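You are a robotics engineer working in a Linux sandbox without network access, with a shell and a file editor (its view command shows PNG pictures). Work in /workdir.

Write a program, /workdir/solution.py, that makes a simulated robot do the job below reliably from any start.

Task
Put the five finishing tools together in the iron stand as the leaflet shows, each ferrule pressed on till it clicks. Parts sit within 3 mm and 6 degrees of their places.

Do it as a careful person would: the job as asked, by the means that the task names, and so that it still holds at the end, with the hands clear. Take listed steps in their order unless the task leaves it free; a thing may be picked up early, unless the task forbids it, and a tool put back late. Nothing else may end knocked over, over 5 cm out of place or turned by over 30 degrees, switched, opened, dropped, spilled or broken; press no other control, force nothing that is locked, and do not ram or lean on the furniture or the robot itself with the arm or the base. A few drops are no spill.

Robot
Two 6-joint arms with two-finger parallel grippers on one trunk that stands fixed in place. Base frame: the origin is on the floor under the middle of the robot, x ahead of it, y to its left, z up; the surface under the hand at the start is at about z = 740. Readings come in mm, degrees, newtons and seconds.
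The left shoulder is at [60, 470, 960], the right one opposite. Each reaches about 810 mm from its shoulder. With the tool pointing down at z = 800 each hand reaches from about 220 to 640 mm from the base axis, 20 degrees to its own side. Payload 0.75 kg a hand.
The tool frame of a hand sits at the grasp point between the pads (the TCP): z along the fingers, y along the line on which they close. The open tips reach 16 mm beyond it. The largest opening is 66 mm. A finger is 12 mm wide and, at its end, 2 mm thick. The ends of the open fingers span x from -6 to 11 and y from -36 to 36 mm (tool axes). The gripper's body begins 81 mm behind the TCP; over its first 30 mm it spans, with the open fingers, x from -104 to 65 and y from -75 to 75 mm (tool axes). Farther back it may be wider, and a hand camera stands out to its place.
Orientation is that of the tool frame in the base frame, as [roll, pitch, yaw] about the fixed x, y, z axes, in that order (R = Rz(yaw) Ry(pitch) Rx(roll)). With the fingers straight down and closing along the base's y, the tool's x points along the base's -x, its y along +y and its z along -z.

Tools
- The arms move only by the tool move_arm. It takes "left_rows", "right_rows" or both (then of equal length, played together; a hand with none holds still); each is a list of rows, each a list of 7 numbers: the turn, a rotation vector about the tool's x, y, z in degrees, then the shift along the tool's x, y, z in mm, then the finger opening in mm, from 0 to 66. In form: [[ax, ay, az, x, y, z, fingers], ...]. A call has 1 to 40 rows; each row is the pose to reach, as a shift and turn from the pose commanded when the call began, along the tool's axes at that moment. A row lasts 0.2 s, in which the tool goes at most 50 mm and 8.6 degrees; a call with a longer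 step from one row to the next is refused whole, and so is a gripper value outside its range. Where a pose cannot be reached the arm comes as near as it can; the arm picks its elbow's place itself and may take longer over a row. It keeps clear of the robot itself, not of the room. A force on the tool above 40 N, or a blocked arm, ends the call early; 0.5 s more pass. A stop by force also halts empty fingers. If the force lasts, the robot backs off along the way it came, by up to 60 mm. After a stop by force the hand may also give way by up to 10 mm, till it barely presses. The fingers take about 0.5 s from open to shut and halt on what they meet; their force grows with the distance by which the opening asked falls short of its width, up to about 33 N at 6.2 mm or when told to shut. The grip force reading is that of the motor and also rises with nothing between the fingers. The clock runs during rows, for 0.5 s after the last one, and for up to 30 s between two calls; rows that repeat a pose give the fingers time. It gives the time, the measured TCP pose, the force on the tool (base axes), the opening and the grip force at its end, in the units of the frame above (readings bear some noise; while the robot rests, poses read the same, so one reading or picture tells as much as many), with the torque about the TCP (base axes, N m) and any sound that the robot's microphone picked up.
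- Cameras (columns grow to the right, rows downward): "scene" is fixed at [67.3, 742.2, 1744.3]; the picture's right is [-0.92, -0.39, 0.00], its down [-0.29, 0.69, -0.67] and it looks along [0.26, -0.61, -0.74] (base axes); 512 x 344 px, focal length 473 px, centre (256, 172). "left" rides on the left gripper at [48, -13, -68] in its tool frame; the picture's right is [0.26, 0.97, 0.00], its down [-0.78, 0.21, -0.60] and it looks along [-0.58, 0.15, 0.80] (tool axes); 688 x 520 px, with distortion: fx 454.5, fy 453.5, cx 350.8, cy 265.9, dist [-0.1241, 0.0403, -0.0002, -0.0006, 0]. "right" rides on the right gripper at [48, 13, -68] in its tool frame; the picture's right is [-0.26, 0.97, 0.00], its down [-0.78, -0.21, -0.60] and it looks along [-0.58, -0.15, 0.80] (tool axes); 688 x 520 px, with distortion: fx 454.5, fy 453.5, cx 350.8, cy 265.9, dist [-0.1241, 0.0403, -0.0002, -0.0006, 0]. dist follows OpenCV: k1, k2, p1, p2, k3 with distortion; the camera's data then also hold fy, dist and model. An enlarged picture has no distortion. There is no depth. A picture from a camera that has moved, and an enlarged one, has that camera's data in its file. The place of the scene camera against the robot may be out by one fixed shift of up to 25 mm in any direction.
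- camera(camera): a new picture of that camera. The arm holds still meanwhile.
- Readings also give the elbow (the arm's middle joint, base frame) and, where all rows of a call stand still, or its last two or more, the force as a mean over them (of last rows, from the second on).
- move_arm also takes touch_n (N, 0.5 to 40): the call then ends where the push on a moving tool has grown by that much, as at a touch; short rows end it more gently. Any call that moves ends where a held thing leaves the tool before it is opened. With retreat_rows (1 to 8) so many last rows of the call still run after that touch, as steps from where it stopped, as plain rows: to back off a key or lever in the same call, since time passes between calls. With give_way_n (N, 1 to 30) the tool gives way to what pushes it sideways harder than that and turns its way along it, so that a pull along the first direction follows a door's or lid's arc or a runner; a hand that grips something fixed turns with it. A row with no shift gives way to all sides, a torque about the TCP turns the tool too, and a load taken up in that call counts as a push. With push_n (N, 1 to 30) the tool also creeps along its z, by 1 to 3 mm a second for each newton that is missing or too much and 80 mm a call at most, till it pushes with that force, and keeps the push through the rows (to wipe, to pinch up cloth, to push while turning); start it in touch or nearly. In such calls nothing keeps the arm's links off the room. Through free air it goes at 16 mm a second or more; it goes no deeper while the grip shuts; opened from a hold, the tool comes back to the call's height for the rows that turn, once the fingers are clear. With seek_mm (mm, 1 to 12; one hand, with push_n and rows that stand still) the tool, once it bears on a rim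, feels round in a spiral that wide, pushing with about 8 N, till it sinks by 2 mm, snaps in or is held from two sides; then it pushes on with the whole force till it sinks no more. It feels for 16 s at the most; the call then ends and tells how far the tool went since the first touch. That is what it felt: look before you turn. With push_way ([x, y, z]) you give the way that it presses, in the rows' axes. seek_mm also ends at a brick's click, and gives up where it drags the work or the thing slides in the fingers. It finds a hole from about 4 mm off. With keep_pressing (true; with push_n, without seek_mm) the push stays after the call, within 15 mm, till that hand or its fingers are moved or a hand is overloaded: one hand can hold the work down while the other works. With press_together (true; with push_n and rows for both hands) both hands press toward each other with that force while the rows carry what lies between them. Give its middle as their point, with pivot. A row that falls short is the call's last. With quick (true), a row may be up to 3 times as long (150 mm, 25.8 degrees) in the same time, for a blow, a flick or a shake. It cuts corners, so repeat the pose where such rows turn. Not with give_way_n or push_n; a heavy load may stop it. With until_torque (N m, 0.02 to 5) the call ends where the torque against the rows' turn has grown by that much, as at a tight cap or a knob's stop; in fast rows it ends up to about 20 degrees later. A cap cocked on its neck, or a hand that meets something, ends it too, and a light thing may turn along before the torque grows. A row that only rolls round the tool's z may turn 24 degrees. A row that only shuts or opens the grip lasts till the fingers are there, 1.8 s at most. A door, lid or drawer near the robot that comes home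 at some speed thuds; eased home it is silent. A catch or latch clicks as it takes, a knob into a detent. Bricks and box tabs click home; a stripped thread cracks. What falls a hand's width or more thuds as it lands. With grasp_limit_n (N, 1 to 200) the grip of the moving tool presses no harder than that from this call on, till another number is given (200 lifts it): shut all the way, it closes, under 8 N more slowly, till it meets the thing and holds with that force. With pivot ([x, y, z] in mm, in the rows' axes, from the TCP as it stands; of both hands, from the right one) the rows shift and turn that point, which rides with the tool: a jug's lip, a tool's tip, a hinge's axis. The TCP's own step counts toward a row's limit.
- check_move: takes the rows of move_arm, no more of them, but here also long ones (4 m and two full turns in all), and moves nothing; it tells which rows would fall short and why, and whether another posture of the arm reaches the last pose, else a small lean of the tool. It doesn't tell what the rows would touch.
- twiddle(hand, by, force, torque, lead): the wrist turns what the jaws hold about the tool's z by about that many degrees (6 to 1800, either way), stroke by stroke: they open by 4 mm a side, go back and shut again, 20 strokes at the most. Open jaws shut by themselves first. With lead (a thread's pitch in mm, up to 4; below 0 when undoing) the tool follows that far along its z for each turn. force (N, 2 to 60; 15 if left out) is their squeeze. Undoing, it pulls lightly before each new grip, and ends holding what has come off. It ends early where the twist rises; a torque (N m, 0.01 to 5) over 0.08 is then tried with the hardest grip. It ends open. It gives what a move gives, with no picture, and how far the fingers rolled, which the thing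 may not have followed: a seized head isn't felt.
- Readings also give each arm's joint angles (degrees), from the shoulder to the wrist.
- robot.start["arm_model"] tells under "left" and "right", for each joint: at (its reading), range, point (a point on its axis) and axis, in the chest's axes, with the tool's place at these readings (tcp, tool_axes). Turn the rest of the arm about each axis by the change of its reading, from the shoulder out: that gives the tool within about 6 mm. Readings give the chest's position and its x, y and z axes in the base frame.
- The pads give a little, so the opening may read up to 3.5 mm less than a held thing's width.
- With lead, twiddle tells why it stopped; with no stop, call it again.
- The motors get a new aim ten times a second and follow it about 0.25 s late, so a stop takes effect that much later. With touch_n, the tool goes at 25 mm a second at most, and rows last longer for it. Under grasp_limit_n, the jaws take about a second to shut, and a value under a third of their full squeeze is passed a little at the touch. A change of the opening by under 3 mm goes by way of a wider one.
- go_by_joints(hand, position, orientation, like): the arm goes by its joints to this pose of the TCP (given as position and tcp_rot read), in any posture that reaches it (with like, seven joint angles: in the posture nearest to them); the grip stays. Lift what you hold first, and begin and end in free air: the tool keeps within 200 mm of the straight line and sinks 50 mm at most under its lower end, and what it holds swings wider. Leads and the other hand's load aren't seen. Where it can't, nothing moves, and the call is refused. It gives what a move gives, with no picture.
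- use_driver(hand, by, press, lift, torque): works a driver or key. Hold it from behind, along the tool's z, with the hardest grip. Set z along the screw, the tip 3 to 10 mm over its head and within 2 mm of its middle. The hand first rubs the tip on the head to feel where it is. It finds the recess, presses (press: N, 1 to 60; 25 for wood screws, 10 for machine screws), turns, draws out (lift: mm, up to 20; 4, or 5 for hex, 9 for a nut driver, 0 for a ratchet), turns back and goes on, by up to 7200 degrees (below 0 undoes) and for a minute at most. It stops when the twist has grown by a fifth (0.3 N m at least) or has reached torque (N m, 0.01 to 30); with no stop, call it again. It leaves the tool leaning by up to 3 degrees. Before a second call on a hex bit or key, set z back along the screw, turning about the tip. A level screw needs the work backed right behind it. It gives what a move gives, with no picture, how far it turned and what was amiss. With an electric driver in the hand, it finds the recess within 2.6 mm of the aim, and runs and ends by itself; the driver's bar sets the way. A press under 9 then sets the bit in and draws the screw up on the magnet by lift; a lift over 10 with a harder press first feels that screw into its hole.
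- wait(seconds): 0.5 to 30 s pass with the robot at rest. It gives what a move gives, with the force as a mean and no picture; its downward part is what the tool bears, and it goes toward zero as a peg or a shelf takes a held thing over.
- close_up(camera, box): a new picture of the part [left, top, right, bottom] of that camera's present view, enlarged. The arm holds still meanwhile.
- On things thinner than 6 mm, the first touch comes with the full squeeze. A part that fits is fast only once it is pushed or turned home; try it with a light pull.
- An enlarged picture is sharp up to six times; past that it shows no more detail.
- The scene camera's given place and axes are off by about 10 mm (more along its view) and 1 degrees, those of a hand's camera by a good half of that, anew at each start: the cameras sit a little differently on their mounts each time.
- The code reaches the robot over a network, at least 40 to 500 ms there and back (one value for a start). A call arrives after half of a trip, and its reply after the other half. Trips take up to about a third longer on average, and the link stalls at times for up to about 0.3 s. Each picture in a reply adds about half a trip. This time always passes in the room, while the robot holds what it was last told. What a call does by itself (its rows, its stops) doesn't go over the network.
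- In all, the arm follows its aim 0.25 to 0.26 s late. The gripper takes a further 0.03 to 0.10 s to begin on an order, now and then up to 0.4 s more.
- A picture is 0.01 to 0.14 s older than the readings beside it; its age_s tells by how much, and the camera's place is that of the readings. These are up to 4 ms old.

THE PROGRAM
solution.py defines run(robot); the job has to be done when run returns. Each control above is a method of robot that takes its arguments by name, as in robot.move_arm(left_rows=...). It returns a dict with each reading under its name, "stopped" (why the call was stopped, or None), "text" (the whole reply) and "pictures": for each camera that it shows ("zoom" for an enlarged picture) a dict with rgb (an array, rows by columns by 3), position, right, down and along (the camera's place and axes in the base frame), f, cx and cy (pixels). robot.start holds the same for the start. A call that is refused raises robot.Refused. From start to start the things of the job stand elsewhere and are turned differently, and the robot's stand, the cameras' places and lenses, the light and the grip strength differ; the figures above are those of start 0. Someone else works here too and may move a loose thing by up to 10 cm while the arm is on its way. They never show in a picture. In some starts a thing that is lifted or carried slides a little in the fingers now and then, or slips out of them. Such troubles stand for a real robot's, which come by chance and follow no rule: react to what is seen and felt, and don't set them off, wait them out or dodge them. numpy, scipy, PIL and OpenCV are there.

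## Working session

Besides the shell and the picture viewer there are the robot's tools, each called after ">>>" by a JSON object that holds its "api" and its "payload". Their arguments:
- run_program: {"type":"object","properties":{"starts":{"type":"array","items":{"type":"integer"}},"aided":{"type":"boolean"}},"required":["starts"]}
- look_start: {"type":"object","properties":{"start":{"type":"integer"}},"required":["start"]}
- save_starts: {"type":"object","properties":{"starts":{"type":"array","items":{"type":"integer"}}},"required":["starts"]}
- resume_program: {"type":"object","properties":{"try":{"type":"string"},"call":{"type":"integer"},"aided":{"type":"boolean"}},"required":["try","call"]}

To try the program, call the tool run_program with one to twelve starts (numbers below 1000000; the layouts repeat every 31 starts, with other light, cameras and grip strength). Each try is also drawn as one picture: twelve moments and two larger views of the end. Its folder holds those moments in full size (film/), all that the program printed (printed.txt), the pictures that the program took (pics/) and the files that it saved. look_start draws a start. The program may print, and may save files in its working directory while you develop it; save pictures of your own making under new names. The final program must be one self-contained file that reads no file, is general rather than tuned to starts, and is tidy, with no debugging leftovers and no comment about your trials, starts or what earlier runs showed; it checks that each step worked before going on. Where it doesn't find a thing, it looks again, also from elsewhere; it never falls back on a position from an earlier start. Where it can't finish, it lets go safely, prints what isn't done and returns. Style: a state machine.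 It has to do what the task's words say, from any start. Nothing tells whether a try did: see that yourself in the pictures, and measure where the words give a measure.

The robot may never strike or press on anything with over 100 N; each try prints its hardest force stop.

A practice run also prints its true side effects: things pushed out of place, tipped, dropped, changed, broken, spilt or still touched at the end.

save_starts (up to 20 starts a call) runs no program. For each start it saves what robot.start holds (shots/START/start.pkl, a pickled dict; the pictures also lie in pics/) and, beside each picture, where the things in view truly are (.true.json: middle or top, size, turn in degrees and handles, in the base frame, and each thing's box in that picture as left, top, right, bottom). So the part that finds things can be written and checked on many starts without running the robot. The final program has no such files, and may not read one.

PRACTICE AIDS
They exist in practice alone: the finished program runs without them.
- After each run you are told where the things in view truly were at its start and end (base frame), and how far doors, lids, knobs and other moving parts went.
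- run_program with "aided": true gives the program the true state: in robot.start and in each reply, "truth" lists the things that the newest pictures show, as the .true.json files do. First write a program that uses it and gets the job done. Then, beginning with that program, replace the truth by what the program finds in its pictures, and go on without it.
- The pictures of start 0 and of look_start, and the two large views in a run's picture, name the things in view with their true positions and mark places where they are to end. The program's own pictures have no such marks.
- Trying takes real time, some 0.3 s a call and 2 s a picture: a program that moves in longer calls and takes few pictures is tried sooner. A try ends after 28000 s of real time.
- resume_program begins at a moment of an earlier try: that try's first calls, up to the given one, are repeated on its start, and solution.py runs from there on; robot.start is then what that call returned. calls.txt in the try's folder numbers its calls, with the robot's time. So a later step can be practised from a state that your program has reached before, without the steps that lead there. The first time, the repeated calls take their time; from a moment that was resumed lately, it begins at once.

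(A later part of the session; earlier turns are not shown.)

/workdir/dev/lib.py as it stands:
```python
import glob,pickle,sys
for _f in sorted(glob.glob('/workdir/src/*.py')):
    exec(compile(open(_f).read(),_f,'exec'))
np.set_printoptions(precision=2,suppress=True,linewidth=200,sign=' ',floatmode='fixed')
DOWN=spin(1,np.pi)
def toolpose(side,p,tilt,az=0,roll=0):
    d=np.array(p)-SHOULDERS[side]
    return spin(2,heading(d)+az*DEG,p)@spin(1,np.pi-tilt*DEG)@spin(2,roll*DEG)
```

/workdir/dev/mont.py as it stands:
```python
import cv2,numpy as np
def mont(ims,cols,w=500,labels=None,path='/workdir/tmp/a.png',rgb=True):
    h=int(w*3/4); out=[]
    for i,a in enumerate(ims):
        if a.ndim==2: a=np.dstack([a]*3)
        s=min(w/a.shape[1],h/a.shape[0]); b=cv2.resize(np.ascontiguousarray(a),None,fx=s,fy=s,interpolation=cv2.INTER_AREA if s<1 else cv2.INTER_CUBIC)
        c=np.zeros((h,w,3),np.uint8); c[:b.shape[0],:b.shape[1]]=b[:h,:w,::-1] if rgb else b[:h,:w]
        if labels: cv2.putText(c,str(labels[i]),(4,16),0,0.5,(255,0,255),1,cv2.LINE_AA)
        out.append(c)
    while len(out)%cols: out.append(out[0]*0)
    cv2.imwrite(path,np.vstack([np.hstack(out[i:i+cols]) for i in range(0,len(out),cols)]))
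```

>>> {"api": "run_program", "payload": {"starts": [63,64,66,73,79,80,81,89,3,5,8,10]}}

```text
start 63: the program ran to its end; ended at 2097 s after 1208 calls; force stops 0; side effects: none; picture: runs/025_start63/film.png
truly, at the start (base frame, mm): iron tool stand middle [511.0, 54.0, 757.0], turned 91.0 degrees; red handle middle [453.0, 27.0, 785.0], turned 44.0 degrees; star head middle [410.0, -41.0, 749.0], turned -110.0 degrees; yellow handle middle [479.0, 271.0, 785.0], turned -82.0 degrees; ring head middle [575.0, -49.0, 748.0], turned 138.0 degrees; green handle middle [444.0, 128.0, 785.0], turned 112.0 degrees; bar head middle [573.0, -136.0, 762.0], turned 45.0 degrees; blue handle middle [581.0, 272.0, 785.0], turned 86.0 degrees; cross head middle [338.0, 108.0, 748.0], turned 30.0 degrees; white handle middle [358.0, 30.0, 785.0], turned 171.0 degrees; triangle head middle [563.0, -212.0, 750.0], turned 93.0 degrees; ferrule middle [313.0, -19.0, 747.0], turned -166.0 degrees; ferrule middle [395.0, -92.0, 747.0], turned 161.0 degrees; ferrule middle [631.0, -238.0, 747.0], turned 18.0 degrees; ferrule middle [574.0, 113.0, 747.0], turned -169.0 degrees; ferrule middle [360.0, -229.0, 747.0], turned 90.0 degrees
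truly, at the end (base frame, mm): iron tool stand middle [511.0, 54.0, 757.0], turned 91.0 degrees; red handle middle [512.0, -46.0, 795.0], turned -143.0 degrees; star head middle [511.0, -46.0, 845.0], turned 90.0 degrees; yellow handle middle [512.0, 4.0, 795.0], turned 26.0 degrees; ring head middle [512.0, 4.0, 845.0], turned 137.0 degrees; green handle middle [512.0, 54.0, 795.0], turned 106.0 degrees; blue handle middle [511.0, 104.0, 795.0], turned 69.0 degrees; cross head middle [338.0, 108.0, 748.0], turned 30.0 degrees; white handle middle [511.0, 154.0, 795.0], turned -165.0 degrees; triangle head middle [262.0, 36.0, 750.0], turned 163.0 degrees; ferrule middle [511.0, 104.0, 833.0], turned -84.0 degrees; ferrule middle [512.0, 54.0, 833.0], turned 117.0 degrees; ferrule middle [512.0, 4.0, 833.0], turned 154.0 degrees; ferrule middle [512.0, -46.0, 833.0], turned 82.0 degrees; ferrule middle [511.0, 154.0, 833.0], turned 91.0 degrees; red wedge middle [435.0, 445.0, 751.0], turned -90.0 degrees
Not done: the green tool's bar, the blue tool's cross, the white tool's triangle

start 64: the program ran to its end; ended at 1044 s after 675 calls; force stops 0; side effects: none; picture: runs/025_start64/film.png
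truly, at the start (base frame, mm): iron tool stand middle [514.0, 38.0, 757.0], turned -91.0 degrees; red handle middle [449.0, 114.0, 785.0], turned -64.0 degrees; star head middle [606.0, -228.0, 749.0], turned -5.0 degrees; yellow handle middle [578.0, 224.0, 785.0], turned -41.0 degrees; ring head middle [257.0, -13.0, 748.0], turned 12.0 degrees; green handle middle [448.0, 230.0, 785.0], turned -108.0 degrees; bar head middle [569.0, -128.0, 746.0], turned -97.0 degrees; blue handle middle [429.0, 168.0, 785.0], turned -84.0 degrees; cross head middle [376.0, -31.0, 748.0], turned 176.0 degrees; white handle middle [415.0, 65.0, 785.0], turned 73.0 degrees; triangle head middle [509.0, -228.0, 750.0], turned 61.0 degrees; ferrule middle [339.0, 53.0, 747.0], turned -171.0 degrees; ferrule middle [580.0, 107.0, 747.0], turned -154.0 degrees; ferrule middle [377.0, 286.0, 747.0], turned -133.0 degrees; ferrule middle [358.0, -267.0, 747.0], turned -116.0 degrees; ferrule middle [375.0, 118.0, 747.0], turned -133.0 degrees
truly, at the end (base frame, mm): iron tool stand middle [514.0, 38.0, 757.0], turned -91.0 degrees; red handle middle [516.0, 138.0, 795.0], turned -67.0 degrees; star head middle [516.0, 137.0, 845.0], turned 125.0 degrees; yellow handle middle [515.0, 88.0, 795.0], turned -117.0 degrees; ring head middle [515.0, 89.0, 845.0], turned 131.0 degrees; green handle middle [513.0, 39.0, 795.0], turned -132.0 degrees; bar head middle [514.0, 39.0, 845.0], turned 88.0 degrees; blue handle middle [512.0, -12.0, 795.0], turned -152.0 degrees; cross head middle [512.0, -12.0, 845.0], turned 88.0 degrees; white handle middle [511.0, -61.0, 795.0], turned 51.0 degrees; triangle head middle [510.0, -64.0, 845.0], turned 148.0 degrees; ferrule middle [512.0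, -12.0, 833.0], turned 168.0 degrees; ferrule middle [515.0, 88.0, 833.0], turned 70.0 degrees; ferrule middle [511.0, -61.0, 833.0], turned -11.0 degrees; ferrule middle [513.0, 39.0, 833.0], turned 168.0 degrees; red wedge middle [435.0, 445.0, 751.0], turned -90.0 degrees

start 66: the program ran to its end; ended at 1203 s after 758 calls; force stops 0; side effects: none; picture: runs/025_start66/film.png
truly, at the start (base frame, mm): iron tool stand middle [511.0, 122.0, 757.0], turned -88.0 degrees; red handle middle [324.0, 344.0, 785.0], turned 10.0 degrees; star head middle [405.0, 101.0, 749.0], turned 75.0 degrees; yellow handle middle [554.0, 415.0, 785.0], turned -49.0 degrees; ring head middle [535.0, -26.0, 748.0], turned 12.0 degrees; green handle middle [446.0, 250.0, 785.0], turned 79.0 degrees; bar head middle [409.0, -153.0, 746.0], turned -178.0 degrees; blue handle middle [385.0, 347.0, 785.0], turned 134.0 degrees; cross head middle [405.0, 167.0, 748.0], turned 85.0 degrees; white handle middle [643.0, 383.0, 785.0], turned -12.0 degrees; triangle head middle [333.0, -118.0, 750.0], turned 162.0 degrees; ferrule middle [509.0, 314.0, 747.0], turned -82.0 degrees; ferrule middle [271.0, -19.0, 747.0], turned -64.0 degrees; ferrule middle [584.0, 116.0, 747.0], turned 96.0 degrees; ferrule middle [315.0, 152.0, 747.0], turned 84.0 degrees; ferrule middle [355.0, 220.0, 747.0], turned 96.0 degrees
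truly, at the end (base frame, mm): iron tool stand middle [511.0, 123.0, 757.0], turned -88.0 degrees; red handle middle [508.0, 222.0, 795.0], turned 31.0 degrees; star head middle [508.0, 223.0, 845.0], turned -15.0 degrees; yellow handle middle [509.0, 172.0, 795.0], turned -71.0 degrees; ring head middle [509.0, 172.0, 845.0], turned -146.0 degrees; green handle middle [512.0, 123.0, 795.0], turned 70.0 degrees; bar head middle [512.0, 123.0, 845.0], turned 90.0 degrees; blue handle middle [514.0, 73.0, 795.0], turned 106.0 degrees; cross head middle [514.0, 73.0, 845.0], turned 92.0 degrees; white handle middle [516.0, 23.0, 795.0], turned -77.0 degrees; triangle head middle [514.0, 20.0, 845.0], turned 152.0 degrees; ferrule middle [509.0, 172.0, 833.0], turned 175.0 degrees; ferrule middle [512.0, 123.0, 833.0], turned -30.0 degrees; ferrule middle [508.0, 222.0, 833.0], turned 35.0 degrees; ferrule middle [516.0, 23.0, 833.0], turned 170.0 degrees; ferrule middle [514.0, 73.0, 833.0], turned -7.0 degrees

start 73: the program ran to its end; ended at 1104 s after 693 calls; force stops 0; side effects: none; picture: runs/025_start73/film.png
truly, at the start (base frame, mm): iron tool stand middle [513.0, 241.0, 757.0], turned 175.0 degrees; red handle middle [601.0, 308.0, 785.0], turned 103.0 degrees; star head middle [561.0, -186.0, 749.0], turned -102.0 degrees; yellow handle middle [382.0, 163.0, 785.0], turned 112.0 degrees; ring head middle [544.0, -134.0, 748.0], turned 85.0 degrees; green handle middle [522.0, 178.0, 785.0], turned -179.0 degrees; bar head middle [395.0, -48.0, 746.0], turned 1.0 degrees; blue handle middle [379.0, 375.0, 785.0], turned -142.0 degrees; cross head middle [421.0, -161.0, 748.0], turned -169.0 degrees; white handle middle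 [453.0, 370.0, 785.0], turned 163.0 degrees; triangle head middle [506.0, 34.0, 750.0], turned -23.0 degrees; ferrule middle [592.0, 168.0, 747.0], turned -95.0 degrees; ferrule middle [548.0, 133.0, 747.0], turned 75.0 degrees; ferrule middle [502.0, 307.0, 747.0], turned 89.0 degrees; ferrule middle [597.0, 105.0, 747.0], turned -119.0 degrees; ferrule middle [500.0, 128.0, 747.0], turned -165.0 degrees
truly, at the end (base frame, mm): iron tool stand middle [513.0, 241.0, 757.0], turned 175.0 degrees; red handle middle [613.0, 232.0, 795.0], turned 99.0 degrees; star head middle [612.0, 232.0, 845.0], turned 32.0 degrees; yellow handle middle [562.0, 236.0, 795.0], turned 137.0 degrees; ring head middle [563.0, 236.0, 845.0], turned 38.0 degrees; green handle middle [513.0, 240.0, 795.0], turned 44.0 degrees; bar head middle [513.0, 240.0, 845.0], turned -5.0 degrees; blue handle middle [463.0, 245.0, 795.0], turned -155.0 degrees; cross head middle [464.0, 245.0, 845.0], turned -5.0 degrees; white handle middle [413.0, 249.0, 795.0], turned 147.0 degrees; triangle head middle [417.0, 250.0, 845.0], turned -64.0 degrees; ferrule middle [463.0, 245.0, 833.0], turned 45.0 degrees; ferrule middle [513.0, 240.0, 833.0], turned -98.0 degrees; ferrule middle [562.0, 236.0, 833.0], turned 84.0 degrees; ferrule middle [413.0, 249.0, 833.0], turned 66.0 degrees; ferrule middle [613.0, 232.0, 833.0], turned -145.0 degrees

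start 79: the program ran to its end; ended at 1338 s after 735 calls; force stops 0; side effects: none; picture: runs/025_start79/film.png
truly, at the start (base frame, mm): iron tool stand middle [611.0, 62.0, 757.0], turned 82.0 degrees; red handle middle [666.0, 406.0, 785.0], turned -125.0 degrees; star head middle [490.0, -51.0, 749.0], turned -105.0 degrees; yellow handle middle [334.0, 244.0, 785.0], turned -57.0 degrees; ring head middle [470.0, -199.0, 748.0], turned 36.0 degrees; green handle middle [537.0, 200.0, 785.0], turned 109.0 degrees; bar head middle [323.0, -98.0, 746.0], turned -123.0 degrees; blue handle middle [586.0, 246.0, 785.0], turned 152.0 degrees; cross head middle [377.0, 5.0, 748.0], turned 157.0 degrees; white handle middle [530.0, 264.0, 785.0], turned -21.0 degrees; triangle head middle [523.0, 51.0, 750.0], turned -39.0 degrees; ferrule middle [576.0, 349.0, 747.0], turned 61.0 degrees; ferrule middle [425.0, 95.0, 747.0], turned -105.0 degrees; ferrule middle [680.0, -213.0, 747.0], turned -147.0 degrees; ferrule middle [493.0, 121.0, 747.0], turned 150.0 degrees; ferrule middle [529.0, 309.0, 747.0], turned 84.0 degrees
truly, at the end (base frame, mm): iron tool stand middle [611.0, 62.0, 757.0], turned 82.0 degrees; red handle middle [596.0, -37.0, 795.0], turned 150.0 degrees; star head middle [596.0, -38.0, 845.0], turned 153.0 degrees; yellow handle middle [603.0, 13.0, 795.0], turned 175.0 degrees; ring head middle [604.0, 13.0, 845.0], turned 113.0 degrees; green handle middle [611.0, 62.0, 795.0], turned 4.0 degrees; bar head middle [611.0, 61.0, 845.0], turned 81.0 degrees; blue handle middle [618.0, 112.0, 795.0], turned 144.0 degrees; cross head middle [618.0, 112.0, 845.0], turned 81.0 degrees; white handle middle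 [625.0, 161.0, 795.0], turned -28.0 degrees; triangle head middle [622.0, 161.0, 845.0], turned 81.0 degrees; ferrule middle [611.0, 62.0, 833.0], turned -45.0 degrees; ferrule middle [596.0, -37.0, 833.0], turned -95.0 degrees; ferrule middle [625.0, 161.0, 833.0], turned 8.0 degrees; ferrule middle [603.0, 13.0, 833.0], turned -148.0 degrees; ferrule middle [618.0, 112.0, 833.0], turned -13.0 degrees

start 80: the program ran to its end; ended at 1531 s after 792 calls; force stops 0; side effects: none; picture: runs/025_start80/film.png
truly, at the start (base frame, mm): iron tool stand middle [510.0, 30.0, 757.0], turned -90.0 degrees; red handle middle [410.0, 243.0, 785.0], turned 114.0 degrees; star head middle [579.0, -252.0, 749.0], turned -111.0 degrees; yellow handle middle [436.0, 134.0, 785.0], turned -98.0 degrees; ring head middle [370.0, 142.0, 748.0], turned -5.0 degrees; green handle middle [616.0, 294.0, 785.0], turned -173.0 degrees; bar head middle [666.0, -214.0, 746.0], turned -170.0 degrees; blue handle middle [486.0, 204.0, 785.0], turned -102.0 degrees; cross head middle [326.0, -80.0, 748.0], turned -70.0 degrees; white handle middle [376.0, 26.0, 785.0], turned -103.0 degrees; triangle head middle [561.0, -48.0, 750.0], turned -179.0 degrees; ferrule middle [428.0, 324.0, 747.0], turned -123.0 degrees; ferrule middle [305.0, 28.0, 747.0], turned 154.0 degrees; ferrule middle [410.0, -44.0, 747.0], turned -5.0 degrees; ferrule middle [503.0, -273.0, 747.0], turned 97.0 degrees; ferrule middle [290.0, 151.0, 747.0], turned -5.0 degrees
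truly, at the end (base frame, mm): iron tool stand middle [510.0, 30.0, 757.0], turned -90.0 degrees; red handle middle [510.0, 130.0, 795.0], turned 121.0 degrees; star head middle [510.0, 129.0, 845.0], turned 126.0 degrees; yellow handle middle [510.0, 80.0, 795.0], turned -134.0 degrees; ring head middle [510.0, 80.0, 845.0], turned 134.0 degrees; green handle middle [510.0, 30.0, 795.0], turned 115.0 degrees; bar head middle [510.0, 30.0, 845.0], turned 91.0 degrees; blue handle middle [510.0, -20.0, 795.0], turned 16.0 degrees; cross head middle [510.0, -19.0, 845.0], turned 180.0 degrees; white handle middle [510.0, -69.0, 795.0], turned -124.0 degrees; triangle head middle [509.0, -72.0, 845.0], turned 150.0 degrees; ferrule middle [510.0, 130.0, 833.0], turned -175.0 degrees; ferrule middle [510.0, -20.0, 833.0], turned 148.0 degrees; ferrule middle [510.0, 80.0, 833.0], turned -28.0 degrees; ferrule middle [510.0, -69.0, 833.0], turned 126.0 degrees; ferrule middle [510.0, 30.0, 833.0], turned -144.0 degrees

start 81: the program ran to its end; ended at 1476 s after 814 calls; force stops 0; side effects: none; picture: runs/025_start81/film.png
truly, at the start (base frame, mm): iron tool stand middle [526.0, 75.0, 757.0], turned -76.0 degrees; red handle middle [615.0, 41.0, 785.0], turned -152.0 degrees; star head middle [341.0, 74.0, 749.0], turned 59.0 degrees; yellow handle middle [648.0, 332.0, 785.0], turned -53.0 degrees; ring head middle [434.0, -28.0, 748.0], turned 9.0 degrees; green handle middle [314.0, 327.0, 785.0], turned 124.0 degrees; bar head middle [630.0, 143.0, 746.0], turned -83.0 degrees; blue handle middle [397.0, 262.0, 785.0], turned 178.0 degrees; cross head middle [524.0, -168.0, 748.0], turned 43.0 degrees; white handle middle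 [302.0, 175.0, 785.0], turned 164.0 degrees; triangle head middle [617.0, -24.0, 750.0], turned -165.0 degrees; ferrule middle [439.0, 286.0, 747.0], turned 168.0 degrees; ferrule middle [531.0, 280.0, 747.0], turned 47.0 degrees; ferrule middle [623.0, -188.0, 747.0], turned -84.0 degrees; ferrule middle [312.0, -118.0, 747.0], turned -4.0 degrees; letter m type middle [485.0, 420.0, 752.0], turned -90.0 degrees
truly, at the end (base frame, mm): iron tool stand middle [527.0, 75.0, 757.0], turned -76.0 degrees; red handle middle [502.0, 172.0, 795.0], turned -42.0 degrees; star head middle [501.0, 173.0, 845.0], turned 67.0 degrees; yellow handle middle [514.0, 124.0, 795.0], turned -101.0 degrees; ring head middle [514.0, 124.0, 845.0], turned 132.0 degrees; green handle middle [527.0, 75.0, 795.0], turned 1.0 degrees; bar head middle [527.0, 75.0, 845.0], turned 104.0 degrees; blue handle middle [539.0, 27.0, 795.0], turned 70.0 degrees; cross head middle [539.0, 27.0, 845.0], turned -166.0 degrees; white handle middle [551.0, -22.0, 795.0], turned 138.0 degrees; triangle head middle [550.0, -25.0, 845.0], turned 164.0 degrees; ferrule middle [539.0, 27.0, 833.0], turned 38.0 degrees; ferrule middle [502.0, 172.0, 833.0], turned -116.0 degrees; ferrule middle [514.0, 124.0, 833.0], turned 40.0 degrees; ferrule middle [527.0, 75.0, 833.0], turned 90.0 degrees; ferrule middle [551.0, -22.0, 833.0], turned -173.0 degrees
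truly, parts that move: brown mailer left inner wall turns from 90 (shut) to 0 (open) degrees: -0 at the start, -0 to -0 on the way, -0 at the end; brown mailer left outer wall turns from 90 (shut) to 0 (open) degrees: -0 at the start, -0 to -0 on the way, -0 at the end

start 89: the program ran to its end; ended at 1224 s after 767 calls; force stops 0; side effects: none; picture: runs/025_start89/film.png
truly, at the start (base frame, mm): iron tool stand middle [538.0, 82.0, 757.0], turned -91.0 degrees; red handle middle [468.0, 18.0, 785.0], turned -148.0 degrees; star head middle [462.0, -216.0, 749.0], turned -124.0 degrees; yellow handle middle [609.0, 364.0, 785.0], turned 53.0 degrees; ring head middle [398.0, -76.0, 748.0], turned -70.0 degrees; green handle middle [398.0, 358.0, 785.0], turned 167.0 degrees; bar head middle [643.0, -191.0, 746.0], turned 15.0 degrees; blue handle middle [412.0, 154.0, 785.0], turned 49.0 degrees; cross head middle [630.0, 147.0, 748.0], turned 0.0 degrees; white handle middle [355.0, 53.0, 785.0], turned 83.0 degrees; triangle head middle [392.0, -155.0, 750.0], turned -176.0 degrees; ferrule middle [624.0, 31.0, 747.0], turned 33.0 degrees; ferrule middle [338.0, 159.0, 747.0], turned -61.0 degrees; ferrule middle [462.0, 117.0, 747.0], turned -66.0 degrees; ferrule middle [592.0, -27.0, 747.0], turned 75.0 degrees; ferrule middle [364.0, 246.0, 747.0], turned 66.0 degrees
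truly, at the end (base frame, mm): iron tool stand middle [538.0, 82.0, 757.0], turned -91.0 degrees; red handle middle [539.0, 182.0, 795.0], turned -134.0 degrees; star head middle [540.0, 183.0, 845.0], turned -19.0 degrees; yellow handle middle [539.0, 132.0, 795.0], turned 9.0 degrees; ring head middle [539.0, 132.0, 845.0], turned 175.0 degrees; green handle middle [538.0, 82.0, 795.0], turned 83.0 degrees; blue handle middle [538.0, 32.0, 795.0], turned -48.0 degrees; cross head middle [537.0, 32.0, 845.0], turned 89.0 degrees; white handle middle [536.0, -18.0, 795.0], turned 65.0 degrees; triangle head middle [535.0, -21.0, 845.0], turned 148.0 degrees; ferrule middle [536.0, -18.0, 833.0], turned 174.0 degrees; ferrule middle [538.0, 32.0, 833.0], turned -23.0 degrees; brown mailer left inner wall middle [335.0, -519.0, 741.0], turned to -0.0 degrees (shut 90.0, open 0.0); brown mailer left wall top middle [335.0, -550.0, 741.0], turned to -0.0 degrees (shut 90.0, open 0.0); brown mailer left outer wall middle [335.0, -583.0, 741.0], turned to -0.0 degrees (shut 90.0, open 0.0); red wedge middle [485.0, 495.0, 751.0], turned -90.0 degrees
truly, parts that move: brown mailer left inner wall turns from 90 (shut) to 0 (open) degrees: -0 at the start, -0 to -0 on the way, -0 at the end; brown mailer left wall top turns from 90 (shut) to 0 (open) degrees: -0 at the start, -0 to -0 on the way, -0 at the end; brown mailer left outer wall turns from 90 (shut) to 0 (open) degrees: -0 at the start, -0 to -0 on the way, -0 at the end

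start 3: the program ran to its end; ended at 1067 s after 668 calls; force stops 0; side effects: none; picture: runs/025_start3/film.png
truly, at the start (base frame, mm): iron tool stand middle [475.0, 122.0, 757.0], turned 92.0 degrees; red handle middle [436.0, 353.0, 785.0], turned -81.0 degrees; star head middle [423.0, -137.0, 749.0], turned -5.0 degrees; yellow handle middle [409.0, 25.0, 785.0], turned -157.0 degrees; ring head middle [271.0, -39.0, 748.0], turned 25.0 degrees; green handle middle [532.0, 279.0, 785.0], turned -105.0 degrees; bar head middle [527.0, -142.0, 746.0], turned 127.0 degrees; blue handle middle [580.0, 175.0, 785.0], turned 152.0 degrees; cross head middle [382.0, 157.0, 748.0], turned 12.0 degrees; white handle middle [570.0, 60.0, 785.0], turned 60.0 degrees; triangle head middle [321.0, -53.0, 750.0], turned 125.0 degrees; ferrule middle [578.0, 382.0, 747.0], turned -177.0 degrees; ferrule middle [311.0, 234.0, 747.0], turned 173.0 degrees; ferrule middle [357.0, 76.0, 747.0], turned 40.0 degrees; ferrule middle [590.0, 125.0, 747.0], turned 45.0 degrees; ferrule middle [348.0, 248.0, 747.0], turned 74.0 degrees
truly, at the end (base frame, mm): iron tool stand middle [475.0, 122.0, 757.0], turned 92.0 degrees; red handle middle [479.0, 22.0, 795.0], turned -106.0 degrees; star head middle [478.0, 22.0, 845.0], turned 92.0 degrees; yellow handle middle [477.0, 72.0, 795.0], turned -157.0 degrees; ring head middle [478.0, 72.0, 845.0], turned 107.0 degrees; green handle middle [475.0, 121.0, 795.0], turned -128.0 degrees; bar head middle [476.0, 121.0, 845.0], turned 92.0 degrees; blue handle middle [473.0, 171.0, 795.0], turned 148.0 degrees; cross head middle [474.0, 172.0, 845.0], turned 91.0 degrees; white handle middle [470.0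, 222.0, 795.0], turned -43.0 degrees; triangle head middle [472.0, 224.0, 845.0], turned -28.0 degrees; ferrule middle [477.0, 72.0, 833.0], turned 149.0 degrees; ferrule middle [473.0, 171.0, 833.0], turned 175.0 degrees; ferrule middle [470.0, 222.0, 833.0], turned -22.0 degrees; ferrule middle [479.0, 22.0, 833.0], turned 18.0 degrees; ferrule middle [475.0, 121.0, 833.0], turned 50.0 degrees

start 5: the program ran to its end; ended at 1157 s after 675 calls; force stops 0; side effects: none; picture: runs/025_start5/film.png
truly, at the start (base frame, mm): iron tool stand middle [492.0, 26.0, 757.0], turned 96.0 degrees; red handle middle [548.0, 265.0, 785.0], turned -134.0 degrees; star head middle [323.0, -197.0, 749.0], turned 152.0 degrees; yellow handle middle [493.0, 185.0, 785.0], turned -120.0 degrees; ring head middle [353.0, -259.0, 748.0], turned 85.0 degrees; green handle middle [278.0, 45.0, 785.0], turned 107.0 degrees; bar head middle [379.0, -21.0, 746.0], turned -41.0 degrees; blue handle middle [413.0, 248.0, 785.0], turned 37.0 degrees; cross head middle [410.0, -97.0, 748.0], turned -17.0 degrees; white handle middle [420.0, 97.0, 785.0], turned 98.0 degrees; triangle head middle [555.0, -111.0, 750.0], turned -164.0 degrees; ferrule middle [579.0, 88.0, 747.0], turned 15.0 degrees; ferrule middle [629.0, 328.0, 747.0], turned -50.0 degrees; ferrule middle [427.0, 141.0, 747.0], turned 168.0 degrees; ferrule middle [321.0, -29.0, 747.0], turned -123.0 degrees; ferrule middle [338.0, 81.0, 747.0], turned -29.0 degrees
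truly, at the end (base frame, mm): iron tool stand middle [492.0, 26.0, 757.0], turned 96.0 degrees; red handle middle [504.0, -73.0, 795.0], turned -74.0 degrees; star head middle [503.0, -73.0, 845.0], turned 97.0 degrees; yellow handle middle [498.0, -24.0, 795.0], turned -143.0 degrees; ring head middle [498.0, -24.0, 845.0], turned 85.0 degrees; green handle middle [492.0, 26.0, 795.0], turned 129.0 degrees; bar head middle [492.0, 25.0, 845.0], turned 98.0 degrees; blue handle middle [487.0, 76.0, 795.0], turned 24.0 degrees; cross head middle [487.0, 76.0, 845.0], turned 96.0 degrees; white handle middle [481.0, 125.0, 795.0], turned 114.0 degrees; triangle head middle [482.0, 128.0, 845.0], turned -23.0 degrees; ferrule middle [498.0, -24.0, 833.0], turned 41.0 degrees; ferrule middle [492.0, 26.0, 833.0], turned -60.0 degrees; ferrule middle [504.0, -73.0, 833.0], turned 105.0 degrees; ferrule middle [481.0, 125.0, 833.0], turned -10.0 degrees; ferrule middle [487.0, 76.0, 833.0], turned -6.0 degrees

start 8: the program ran to its end; ended at 1059 s after 690 calls; force stops 0; side effects: none; picture: runs/025_start8/film.png
truly, at the start (base frame, mm): iron tool stand middle [487.0, -7.0, 757.0], turned -92.0 degrees; red handle middle [352.0, -44.0, 785.0], turned 115.0 degrees; star head middle [313.0, -191.0, 749.0], turned 66.0 degrees; yellow handle middle [520.0, 196.0, 785.0], turned -77.0 degrees; ring head middle [570.0, -19.0, 748.0], turned -5.0 degrees; green handle middle [607.0, 334.0, 785.0], turned 21.0 degrees; bar head middle [593.0, -229.0, 746.0], turned 62.0 degrees; blue handle middle [361.0, 12.0, 785.0], turned 83.0 degrees; cross head middle [272.0, -29.0, 748.0], turned 111.0 degrees; white handle middle [419.0,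 144.0, 785.0], turned 136.0 degrees; triangle head middle [414.0, -72.0, 750.0], turned -40.0 degrees; ferrule middle [425.0, 263.0, 747.0], turned -98.0 degrees; ferrule middle [284.0, 174.0, 747.0], turned 18.0 degrees; ferrule middle [316.0, 128.0, 747.0], turned -67.0 degrees; ferrule middle [406.0, -241.0, 747.0], turned -47.0 degrees; ferrule middle [368.0, 114.0, 747.0], turned 35.0 degrees
truly, at the end (base frame, mm): iron tool stand middle [487.0, -7.0, 757.0], turned -92.0 degrees; red handle middle [490.0, 93.0, 795.0], turned 139.0 degrees; yellow handle middle [488.0, 43.0, 795.0], turned -132.0 degrees; green handle middle [487.0, -7.0, 795.0], turned -54.0 degrees; bar head middle [487.0, -7.0, 845.0], turned 88.0 degrees; blue handle middle [485.0, -57.0, 795.0], turned 71.0 degrees; cross head middle [485.0, -57.0, 845.0], turned 88.0 degrees; white handle middle [483.0, -107.0, 795.0], turned -159.0 degrees; triangle head middle [481.0, -110.0, 845.0], turned 147.0 degrees; ferrule middle [490.0, 93.0, 833.0], turned -101.0 degrees; ferrule middle [488.0, 43.0, 833.0], turned -165.0 degrees; ferrule middle [485.0, -57.0, 833.0], turned -26.0 degrees; ferrule middle [483.0, -107.0, 833.0], turned 39.0 degrees; ferrule middle [487.0, -7.0, 833.0], turned -50.0 degrees; banded wax cake middle [445.0, -460.0, 748.0], turned -94.0 degrees; brown mailer left inner wall middle [285.0, -569.0, 741.0], turned to -0.0 degrees (shut 90.0, open 0.0)
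truly, parts that move: brown mailer left inner wall turns from 90 (shut) to 0 (open) degrees: -0 at the start, -0 to -0 on the way, -0 at the end

start 10: the program ran to its end; ended at 991 s after 676 calls; force stops 0; side effects: none; picture: runs/025_start10/film.png
truly, at the start (base frame, mm): iron tool stand middle [560.0, 80.0, 757.0], turned -90.0 degrees; red handle middle [383.0, 174.0, 785.0], turned -113.0 degrees; star head middle [471.0, -45.0, 749.0], turned 95.0 degrees; yellow handle middle [629.0, 304.0, 785.0], turned -90.0 degrees; ring head middle [416.0, -40.0, 748.0], turned -157.0 degrees; green handle middle [309.0, 274.0, 785.0], turned -121.0 degrees; bar head middle [634.0, 98.0, 746.0], turned -78.0 degrees; blue handle middle [410.0, 381.0, 785.0], turned -139.0 degrees; cross head middle [503.0, -191.0, 748.0], turned 127.0 degrees; white handle middle [437.0, 94.0, 785.0], turned 60.0 degrees; triangle head middle [600.0, -163.0, 750.0], turned -103.0 degrees; ferrule middle [488.0, 157.0, 747.0], turned 98.0 degrees; ferrule middle [473.0, 38.0, 747.0], turned 34.0 degrees; ferrule middle [445.0, 179.0, 747.0], turned -12.0 degrees; ferrule middle [590.0, 311.0, 747.0], turned -67.0 degrees; ferrule middle [323.0, -80.0, 747.0], turned 156.0 degrees
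truly, at the end (base frame, mm): iron tool stand middle [560.0, 80.0, 757.0], turned -90.0 degrees; red handle middle [560.0, 180.0, 795.0], turned -103.0 degrees; star head middle [559.0, 180.0, 845.0], turned 127.0 degrees; yellow handle middle [560.0, 130.0, 795.0], turned -159.0 degrees; ring head middle [560.0, 130.0, 845.0], turned 132.0 degrees; green handle middle [560.0, 80.0, 795.0], turned 144.0 degrees; bar head middle [560.0, 80.0, 845.0], turned 89.0 degrees; blue handle middle [559.0, 30.0, 795.0], turned 80.0 degrees; cross head middle [560.0, 30.0, 845.0], turned 90.0 degrees; white handle middle [560.0, -20.0, 795.0], turned 48.0 degrees; triangle head middle [558.0, -23.0, 845.0], turned 149.0 degrees; ferrule middle [560.0, 180.0, 833.0], turned 58.0 degrees; ferrule middle [560.0, 130.0, 833.0], turned -125.0 degrees; ferrule middle [559.0, 30.0, 833.0], turned -101.0 degrees; ferrule middle [560.0, -20.0, 833.0], turned 23.0 degrees; brown mailer left inner wall middle [335.0, -519.0, 741.0], turned to -0.0 degrees (shut 90.0, open 0.0)
truly, parts that move: brown mailer left inner wall turns from 90 (shut) to 0 (open) degrees: -0 at the start, -0 to -0 on the way, -0 at the end
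```

```bash
cd /workdir; cat > dev/summ.sh <<'E'
#!/bin/bash
# usage: summ.sh RUNNUMBER [pattern]
cd /workdir
for d in runs/$1_start*; do echo "== ${d#runs/} $(grep -h 'END ' $d/log.txt | grep -v MEND | cut -c1-70) | dips $(grep -c ' dip ' $d/log.txt) relay $(grep -c RELAY $d/log.txt) search $(grep -c SEARCH $d/log.txt) tang $(grep -c 'PICK.* w6 ' $d/log.txt)"; grep -h "${2:-MISHAP\|CRASH\|CAPPED\|SHOVE\|MEND\|STOPPED\|REFUSED\|DOUBT}" $d/log.txt | sed 's/ t[0-9]* c[0-9]*\]/]/' | cut -c1-${3:-90} | head -${4:-12}; done
E
chmod +x dev/summ.sh; dev/summ.sh 025
```

```text
== 025_start10 [676 t991 c152] END real 27 min, rss 216 MB | dips 15 relay 2 search 0 tang 0
== 025_start3 [668 t1066 c158] END real 30 min, rss 230 MB | dips 16 relay 2 search 0 tang 0
== 025_start5 [675 t1157 c164] END real 31 min, rss 242 MB | dips 19 relay 1 search 0 tang 0
[635] MEND the white tool's triangle
== 025_start63 [1208 t2097 c464] END real 51 min, rss 564 MB | dips 12 relay 14 search 9 tang 1
[132] SHOVE bar[ 569.4 -144.7  762.0] right cost 14.0 [-62.8  20.4   0.0] -> [ 529.9 -114.
[135] MISHAP shove the part is not to be seen
[455] SHOVE bar[ 569.3 -144.8  762.2] right cost 20.4 [22.8  7.4  0.0] -> [ 579.7 -137.0  
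[495] MISHAP grip the fingers missed the part
[502] MISHAP grip the part is not to be seen
[524] SHOVE bar[ 569.8 -156.2  761.4] right cost 14.8 [-74.2  24.1   0.0] -> [ 517.4 -124.
[528] MISHAP shove the part is not to be seen
[532] SHOVE bar[ 569.9 -155.9  761.6] right cost 14.6 [-53.4  38.8   0.0] -> [ 531.6 -119.
[535] MISHAP shove the part is not to be seen
[539] SHOVE bar[ 569.9 -156.0  761.6] right cost 14.4 [-53.4  38.8   0.0] -> [ 536.6 -119.
[567] SHOVE bar[ 564.4 -148.4  745.5] right cost 25.7 [-12.0   0.0   0.0] -> [ 560.1 -143.
[590] SHOVE bar[ 553.2 -146.1  747.2] right cost 14.2 [34.0 24.7  0.0] -> [ 557.7 -132.5  
== 025_start64 [675 t1044 c202] END real 30 min, rss 555 MB | dips 17 relay 1 search 1 tang 0
[41] SHOVE bar[ 573.1 -123.1  746.1] right cost 13.4 [-66.0   0.0   0.0] -> [ 527.3 -109.8
== 025_start66 [758 t1203 c184] END real 32 min, rss 834 MB | dips 18 relay 2 search 1 tang 0
[59] MISHAP steer the hand is held up
[77] MISHAP steer the hand is held up
[98] MISHAP grip the fingers missed the part
[105] MISHAP grip the part is not to be seen
[109] SHOVE ring[541.8 -26.3 748.0] right cost 20.4 [36.0  0.0  0.0] -> [568.2 -22.3 748.0
[113] MISHAP shove the part is not to be seen
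== 025_start73 [693 t1104 c165] END real 30 min, rss 218 MB | dips 15 relay 3 search 0 tang 0
== 025_start79 [735 t1338 c175] END real 34 min, rss 238 MB | dips 17 relay 1 search 0 tang 0
[57] DOUBT_STAND 
[84] DOUBT_STAND 
== 025_start8 [690 t1059 c195] END real 31 min, rss 230 MB | dips 17 relay 2 search 1 tang 0
== 025_start80 [792 t1531 c334] END real 38 min, rss 258 MB | dips 16 relay 2 search 4 tang 1
[500] MISHAP grip the part is not to be seen
[660] MISHAP grip the part has moved
== 025_start81 [814 t1476 c203] END real 36 min, rss 235 MB | dips 16 relay 5 search 0 tang 1
[123] DOUBT_STAND 
[151] DOUBT_STAND 
== 025_start89 [767 t1224 c185] END real 33 min, rss 229 MB | dips 18 relay 4 search 0 tang 0
[561] MEND the green tool's bar
```

View /workdir/runs/025_start63/film.png

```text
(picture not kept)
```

```bash
cd /workdir && grep -n "bar\|MISHAP\|SEARCH\|SHOVE\|RELAY\|PICK" runs/025_start63/log.txt | grep -v " pic[0-9]" | sed 's/ t[0-9]* c[0-9]*\]/]/' | cut -d: -f2- | cut -c1-130 | grep -v "ferrule\[\|handle\[" | head -120
```

```text
[39] SEARCH ["the green tool's bar"]
[70]   new bar [ 565.6 -149.8  762.6] tilt 30
[72]   ident bar [ 569.2 -144.7  762.6] 1 | 1.6 1.2 3.6 2.2 1.7
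[72] PICK ring[572.2 -57.9 747.8] right cost 10.3 w13 lean 103 cant 0 FETCH
[85] RELAY 
[97] PICK triangle[ 557.6 -221.8  750.0] right cost 16.5 w6 lean 102f cant 0 FETCH
[119] RELAY 
[132] SHOVE bar[ 569.4 -144.7  762.0] right cost 14.0 [-62.8  20.4   0.0] -> [ 529.9 -114.9  762.0]
[135] MISHAP shove the part is not to be seen
[154] RELAY 
[178] RELAY 
[190] PICK star[406.6 -47.3 748.6] right cost 8.1 w13 lean 79 cant 0 FETCH
[207] RELAY 
[232] RELAY 
[256] RELAY 
[268] PICK star[ 335.0 -164.8  748.6] right cost 12.1 w13 lean 79 cant 0 FETCH
[282] RELAY 
[294] PICK star[ 336.0 -163.9  748.8] right cost 16.1 w13 lean 79f cant 0 FETCH
[309] RELAY 
[333] RELAY 
[363] RELAY 
[391] RELAY 
[415] RELAY 
[443] RELAY 
[455] SHOVE bar[ 569.3 -144.8  762.2] right cost 20.4 [22.8  7.4  0.0] -> [ 579.7 -137.0  762.2]
[465]   forget bar [ 569.4 -145.0  762.1]
[476] SEARCH ["the green tool's bar"]
[478]   new bar [ 584.6 -145.4  757.6] tilt 50
[479]   ident bar [ 583.4 -139.5  761.1] 1 | -3.0 -5.1 2.9 -5.0 -0.3
[479] PICK bar[ 583.4 -139.5  761.1] right cost 13.7 w13 lean 42 cant 0 FETCH
[482]   ident bar [ 584.9 -139.9  760.9] 2 | -0.5 -2.8 6.8 -2.1 1.9
[495] MISHAP grip the fingers missed the part
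[499] PICK bar[ 585.1 -140.1  760.9] right cost 16.2 w13 lean 51f cant -1 FETCH
[501]   forget bar [ 585.1 -140.1  760.9]
[502] MISHAP grip the part is not to be seen
[506] SEARCH ["the green tool's bar"]
[514]   new bar [ 568.0 -157.5  762.6] tilt 30
[524]   ident bar [ 569.8 -156.2  761.4] 1 | 1.3 1.0 1.8 1.1 -0.4
[524] SHOVE bar[ 569.8 -156.2  761.4] right cost 14.8 [-74.2  24.1   0.0] -> [ 517.4 -124.1  761.4]
[528] MISHAP shove the part is not to be seen
[532] SHOVE bar[ 569.9 -155.9  761.6] right cost 14.6 [-53.4  38.8   0.0] -> [ 531.6 -119.5  761.6]
[535] MISHAP shove the part is not to be seen
[539] SHOVE bar[ 569.9 -156.0  761.6] right cost 14.4 [-53.4  38.8   0.0] -> [ 536.6 -119.2  761.6]
[546]   forget bar [ 569.9 -156.1  761.6]
[564] SEARCH ["the green tool's bar"]
[566]   new bar [ 558.8 -148.7  746.5] tilt 90
[567]   ident bar [ 564.4 -148.4  745.5] 1 | 1.0 1.3 4.3 0.5 1.7
[567] SHOVE bar[ 564.4 -148.4  745.5] right cost 25.7 [-12.0   0.0   0.0] -> [ 560.1 -143.3  745.5]
[578]   forget bar [ 564.2 -148.4  746.0]
[587]   new bar [ 546.5 -147.6  746.5] tilt 90
[587] SEARCH ["the green tool's bar"]
[590]   ident bar [ 553.2 -146.1  747.2] 1 | 3.1 2.3 4.3 2.5 4.0
[590] SHOVE bar[ 553.2 -146.1  747.2] right cost 14.2 [34.0 24.7  0.0] -> [ 557.7 -132.5  747.2]
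[597]   forget bar [ 553.1 -145.8  746.8]
[627]   new bar [ 557.1 -149.9  746.5] tilt 90
[627] SEARCH ["the green tool's bar"]
[672] SEARCH ["the green tool's bar"]
[678]   ident bar [ 559.9 -150.6  746.9] 1 | 0.7 -0.1 4.2 -0.5 0.8
[678] SHOVE bar[ 559.9 -150.6  746.9] right cost 13.4 [51.4 16.7  0.0] -> [ 571.4 -134.9  746.9]
[685]   forget bar [ 559.9 -150.8  746.9]
[731] SEARCH ["the green tool's bar"]
[733]   new bar [ 569.1 -151.9  746.5] tilt 90
[772] SEARCH ["the green tool's bar"]
[778]   ident bar [ 574.3 -152.6  746.5] 1 | 0.6 -0.2 4.2 -0.3 0.0
[1137] PICK star[409.5 -75.6 748.6] right cost 2.6 w13 lean 65f cant 0 slot
[1172] PICK ring[318.3 -97.0 747.9] right cost 2.5 w13 lean 66f cant 0 slot
```

```bash
cd /workdir && cat dev/snap.py | head -40; grep -n "pic[0-9]* .*bar:" runs/025_start63/log.txt | sed 's/ t[0-9]* c[0-9]*\]/]/' | awk '{s=$1" "$2" "$3; for(i=4;i<=NF;i++) if($i ~ /^bar/) s=s" "$i; print s}' | cut -d: -f2- | tr '\n' ';' | cut -c1-3000
```

```text
import sys,os,pickle,glob
sys.path.insert(0,'/workdir/dev')
from lib import *
from mont import mont
import lib
KINDS={'stand':STAND,'handle':HANDLE,'ferrule':FERRULE,**HEADS}
class U(pickle.Unpickler):
    def persistent_load(s,p):
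        if p[0]=='kind': return KINDS[p[1]]
        if p[0]=='class': return getattr(lib,p[1])
        if p[0]=='chart':
            c=Chart()
            if s.chart:
                z=np.load(s.dir+'/chart.npz'); c.clutter=z['clutter']; c.wall=z['wall'].astype(np.float32); old=Chart.carve; Chart.carve=staticmethod(lambda _:(c.clutter,c.wall<=0)); c=Chart([1]); Chart.carve=staticmethod(old)
            return c
        return None
_blank=Chart()
def load(run,n,chart=False):
    d=(glob.glob(f'/workdir/runs/{run}')+glob.glob(f'/workdir/tmp/{run}'))[0]
    u=U(open(f'{d}/snap/{n}.pkl','rb')); u.dir=d; u.chart=chart
    w,h,data=u.load(); data['rgb']=cv2.imdecode(data['png'],1)
    for t in w.things:
        for k,v in vars(Thing(STAND,np.eye(4))).items(): vars(t).setdefault(k,v)
    return w,h,data
def draw(shot,things,scale=1,gam=.7):
    im=cv2.resize((255*(shot.picture.rgb/255.)**gam).astype(np.uint8),None,fx=scale,fy=scale,interpolation=cv2.INTER_CUBIC)
    shot.settle()
    for t in things:
        X,u,n=shot.outline(t.kind.shape,t.pose,shot.screens(t,t.pose))
        for a in u: cv2.circle(im,tuple(int(v) for v in np.round(((a+.5)*scale-.5)*8)),8,(0,255,255) if not t.holder else (255,0,255),-1,cv2.LINE_AA,3)
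    return im
def view(run,n,scale=1):
    w,h,d=load(run,n); sh=w.digest(h,d)
    return draw(sh,w.things+[sh.fingers],scale)
if __name__=='__main__':
    ns=sys.argv[2:]
    mont([view(sys.argv[1],n) for n in ns],min(2,len(ns)) if len(ns)<5 else 3,688 if len(ns)<5 else 560,ns)
[72] pic40 zoom bar:0.65/1.3;[74] pic41 wide bar:0.75/1.0;[100] pic47 wide bar:0.66/0.2;[103] pic49 wide bar:0.65/0.4;[119] pic50 zoom bar:0.64/0.1;[139] pic55 wide bar:0.58/0.2;[458] pic119 wide bar:0.61/0.2;[479] pic122 zoom bar:0.58/3.2;[481] pic123 wide bar:0.67/3.1;[482] pic124 zoom bar:0.67/0.2;[484] pic125 wide bar:0.69/0.2;[499] pic126 wide bar:x1;[501] pic127 wide bar:x2;[516] pic134 wide bar:0.72/0.9;[523] pic137 wide bar:0.73/1.5;[524] pic138 zoom bar:0.68/0.3;[532] pic141 wide bar:0.73/0.3;[539] pic144 wide bar:0.66/0.1;[541] pic145 wide bar:0.71/0.1;[567] pic148 zoom bar:0.74/0.9;[569] pic149 wide bar:0.77/0.6;[589] pic151 wide bar:0.83/0.3;[590] pic152 zoom bar:0.72/0.6;[592] pic153 wide bar:0.85/0.5;[629] pic155 wide bar:0.85/0.2;[631] pic156 wide bar:0.79/0.8;[633] pic157 wide bar:0.85/0.3;[635] pic158 wide bar:0.88/0.4;[637] pic159 wide bar:0.79/0.2;[639] pic160 wide bar:0.90/0.3;[641] pic161 wide bar:0.86/0.1;[644] pic162 wide bar:0.63/0.3;[646] pic163 wide bar:0.69/0.1;[648] pic164 wide bar:0.68/0.1;[650] pic165 wide bar:0.73/0.1;[666] pic173 wide bar:0.81/0.2;[669] pic174 wide bar:0.88/0.0;[672] pic175 wide bar:0.76/0.0;[675] pic176 wide bar:0.87/0.1;[677] pic177 wide bar:0.80/0.2;[678] pic178 zoom bar:0.70/0.4;[680] pic179 wide bar:0.90/0.2;[735] pic182 wide bar:0.88/1.0;[737] pic183 wide bar:0.79/0.4;[739] pic184 wide bar:0.91/0.1;[741] pic185 wide bar:0.88/0.1;[748] pic188 wide bar:0.71/0.9;[750] pic189 wide bar:0.71/0.1;[766] pic197 wide bar:0.84/0.1;[769] pic198 wide bar:0.84/0.1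;[772] pic199 wide bar:0.77/0.1;[775] pic200 wide bar:0.85/0.0;[777] pic201 wide bar:0.79/0.1;[778] pic202 zoom bar:0.71/0.2;[794] pic206 wide bar:0.82/0.1;[797] pic207 wide bar:0.79/0.0;[812] pic208 wide bar:0.81/0.0;[968] pic236 wide bar:0.77/0.1;[986] pic239 wide bar:0.79/0.0;[1002] pic244 wide bar:0.67/0.2;[1018] pic247 wide bar:0.86/0.1;[1152] pic277 wide bar:0.97/0.2;[1156] pic278 zoom bar:0.77/0.1;[1171] pic279 wide bar:0.83/0.1;[1172] pic280 zoom bar:0.81/0.0;[1174] pic281 wide bar:0.72/0.1;[1177] pic283 wide bar:0.68/0.1;[1187] pic285 wide bar:0.82/0.0;[1206] pic287 wide bar:0.77/0.0;
```

```bash
cd /workdir && export OMP_NUM_THREADS=1; python dev/snap.py 025_start63 41 53 125 149 179 277
```

```text
(no output)
```

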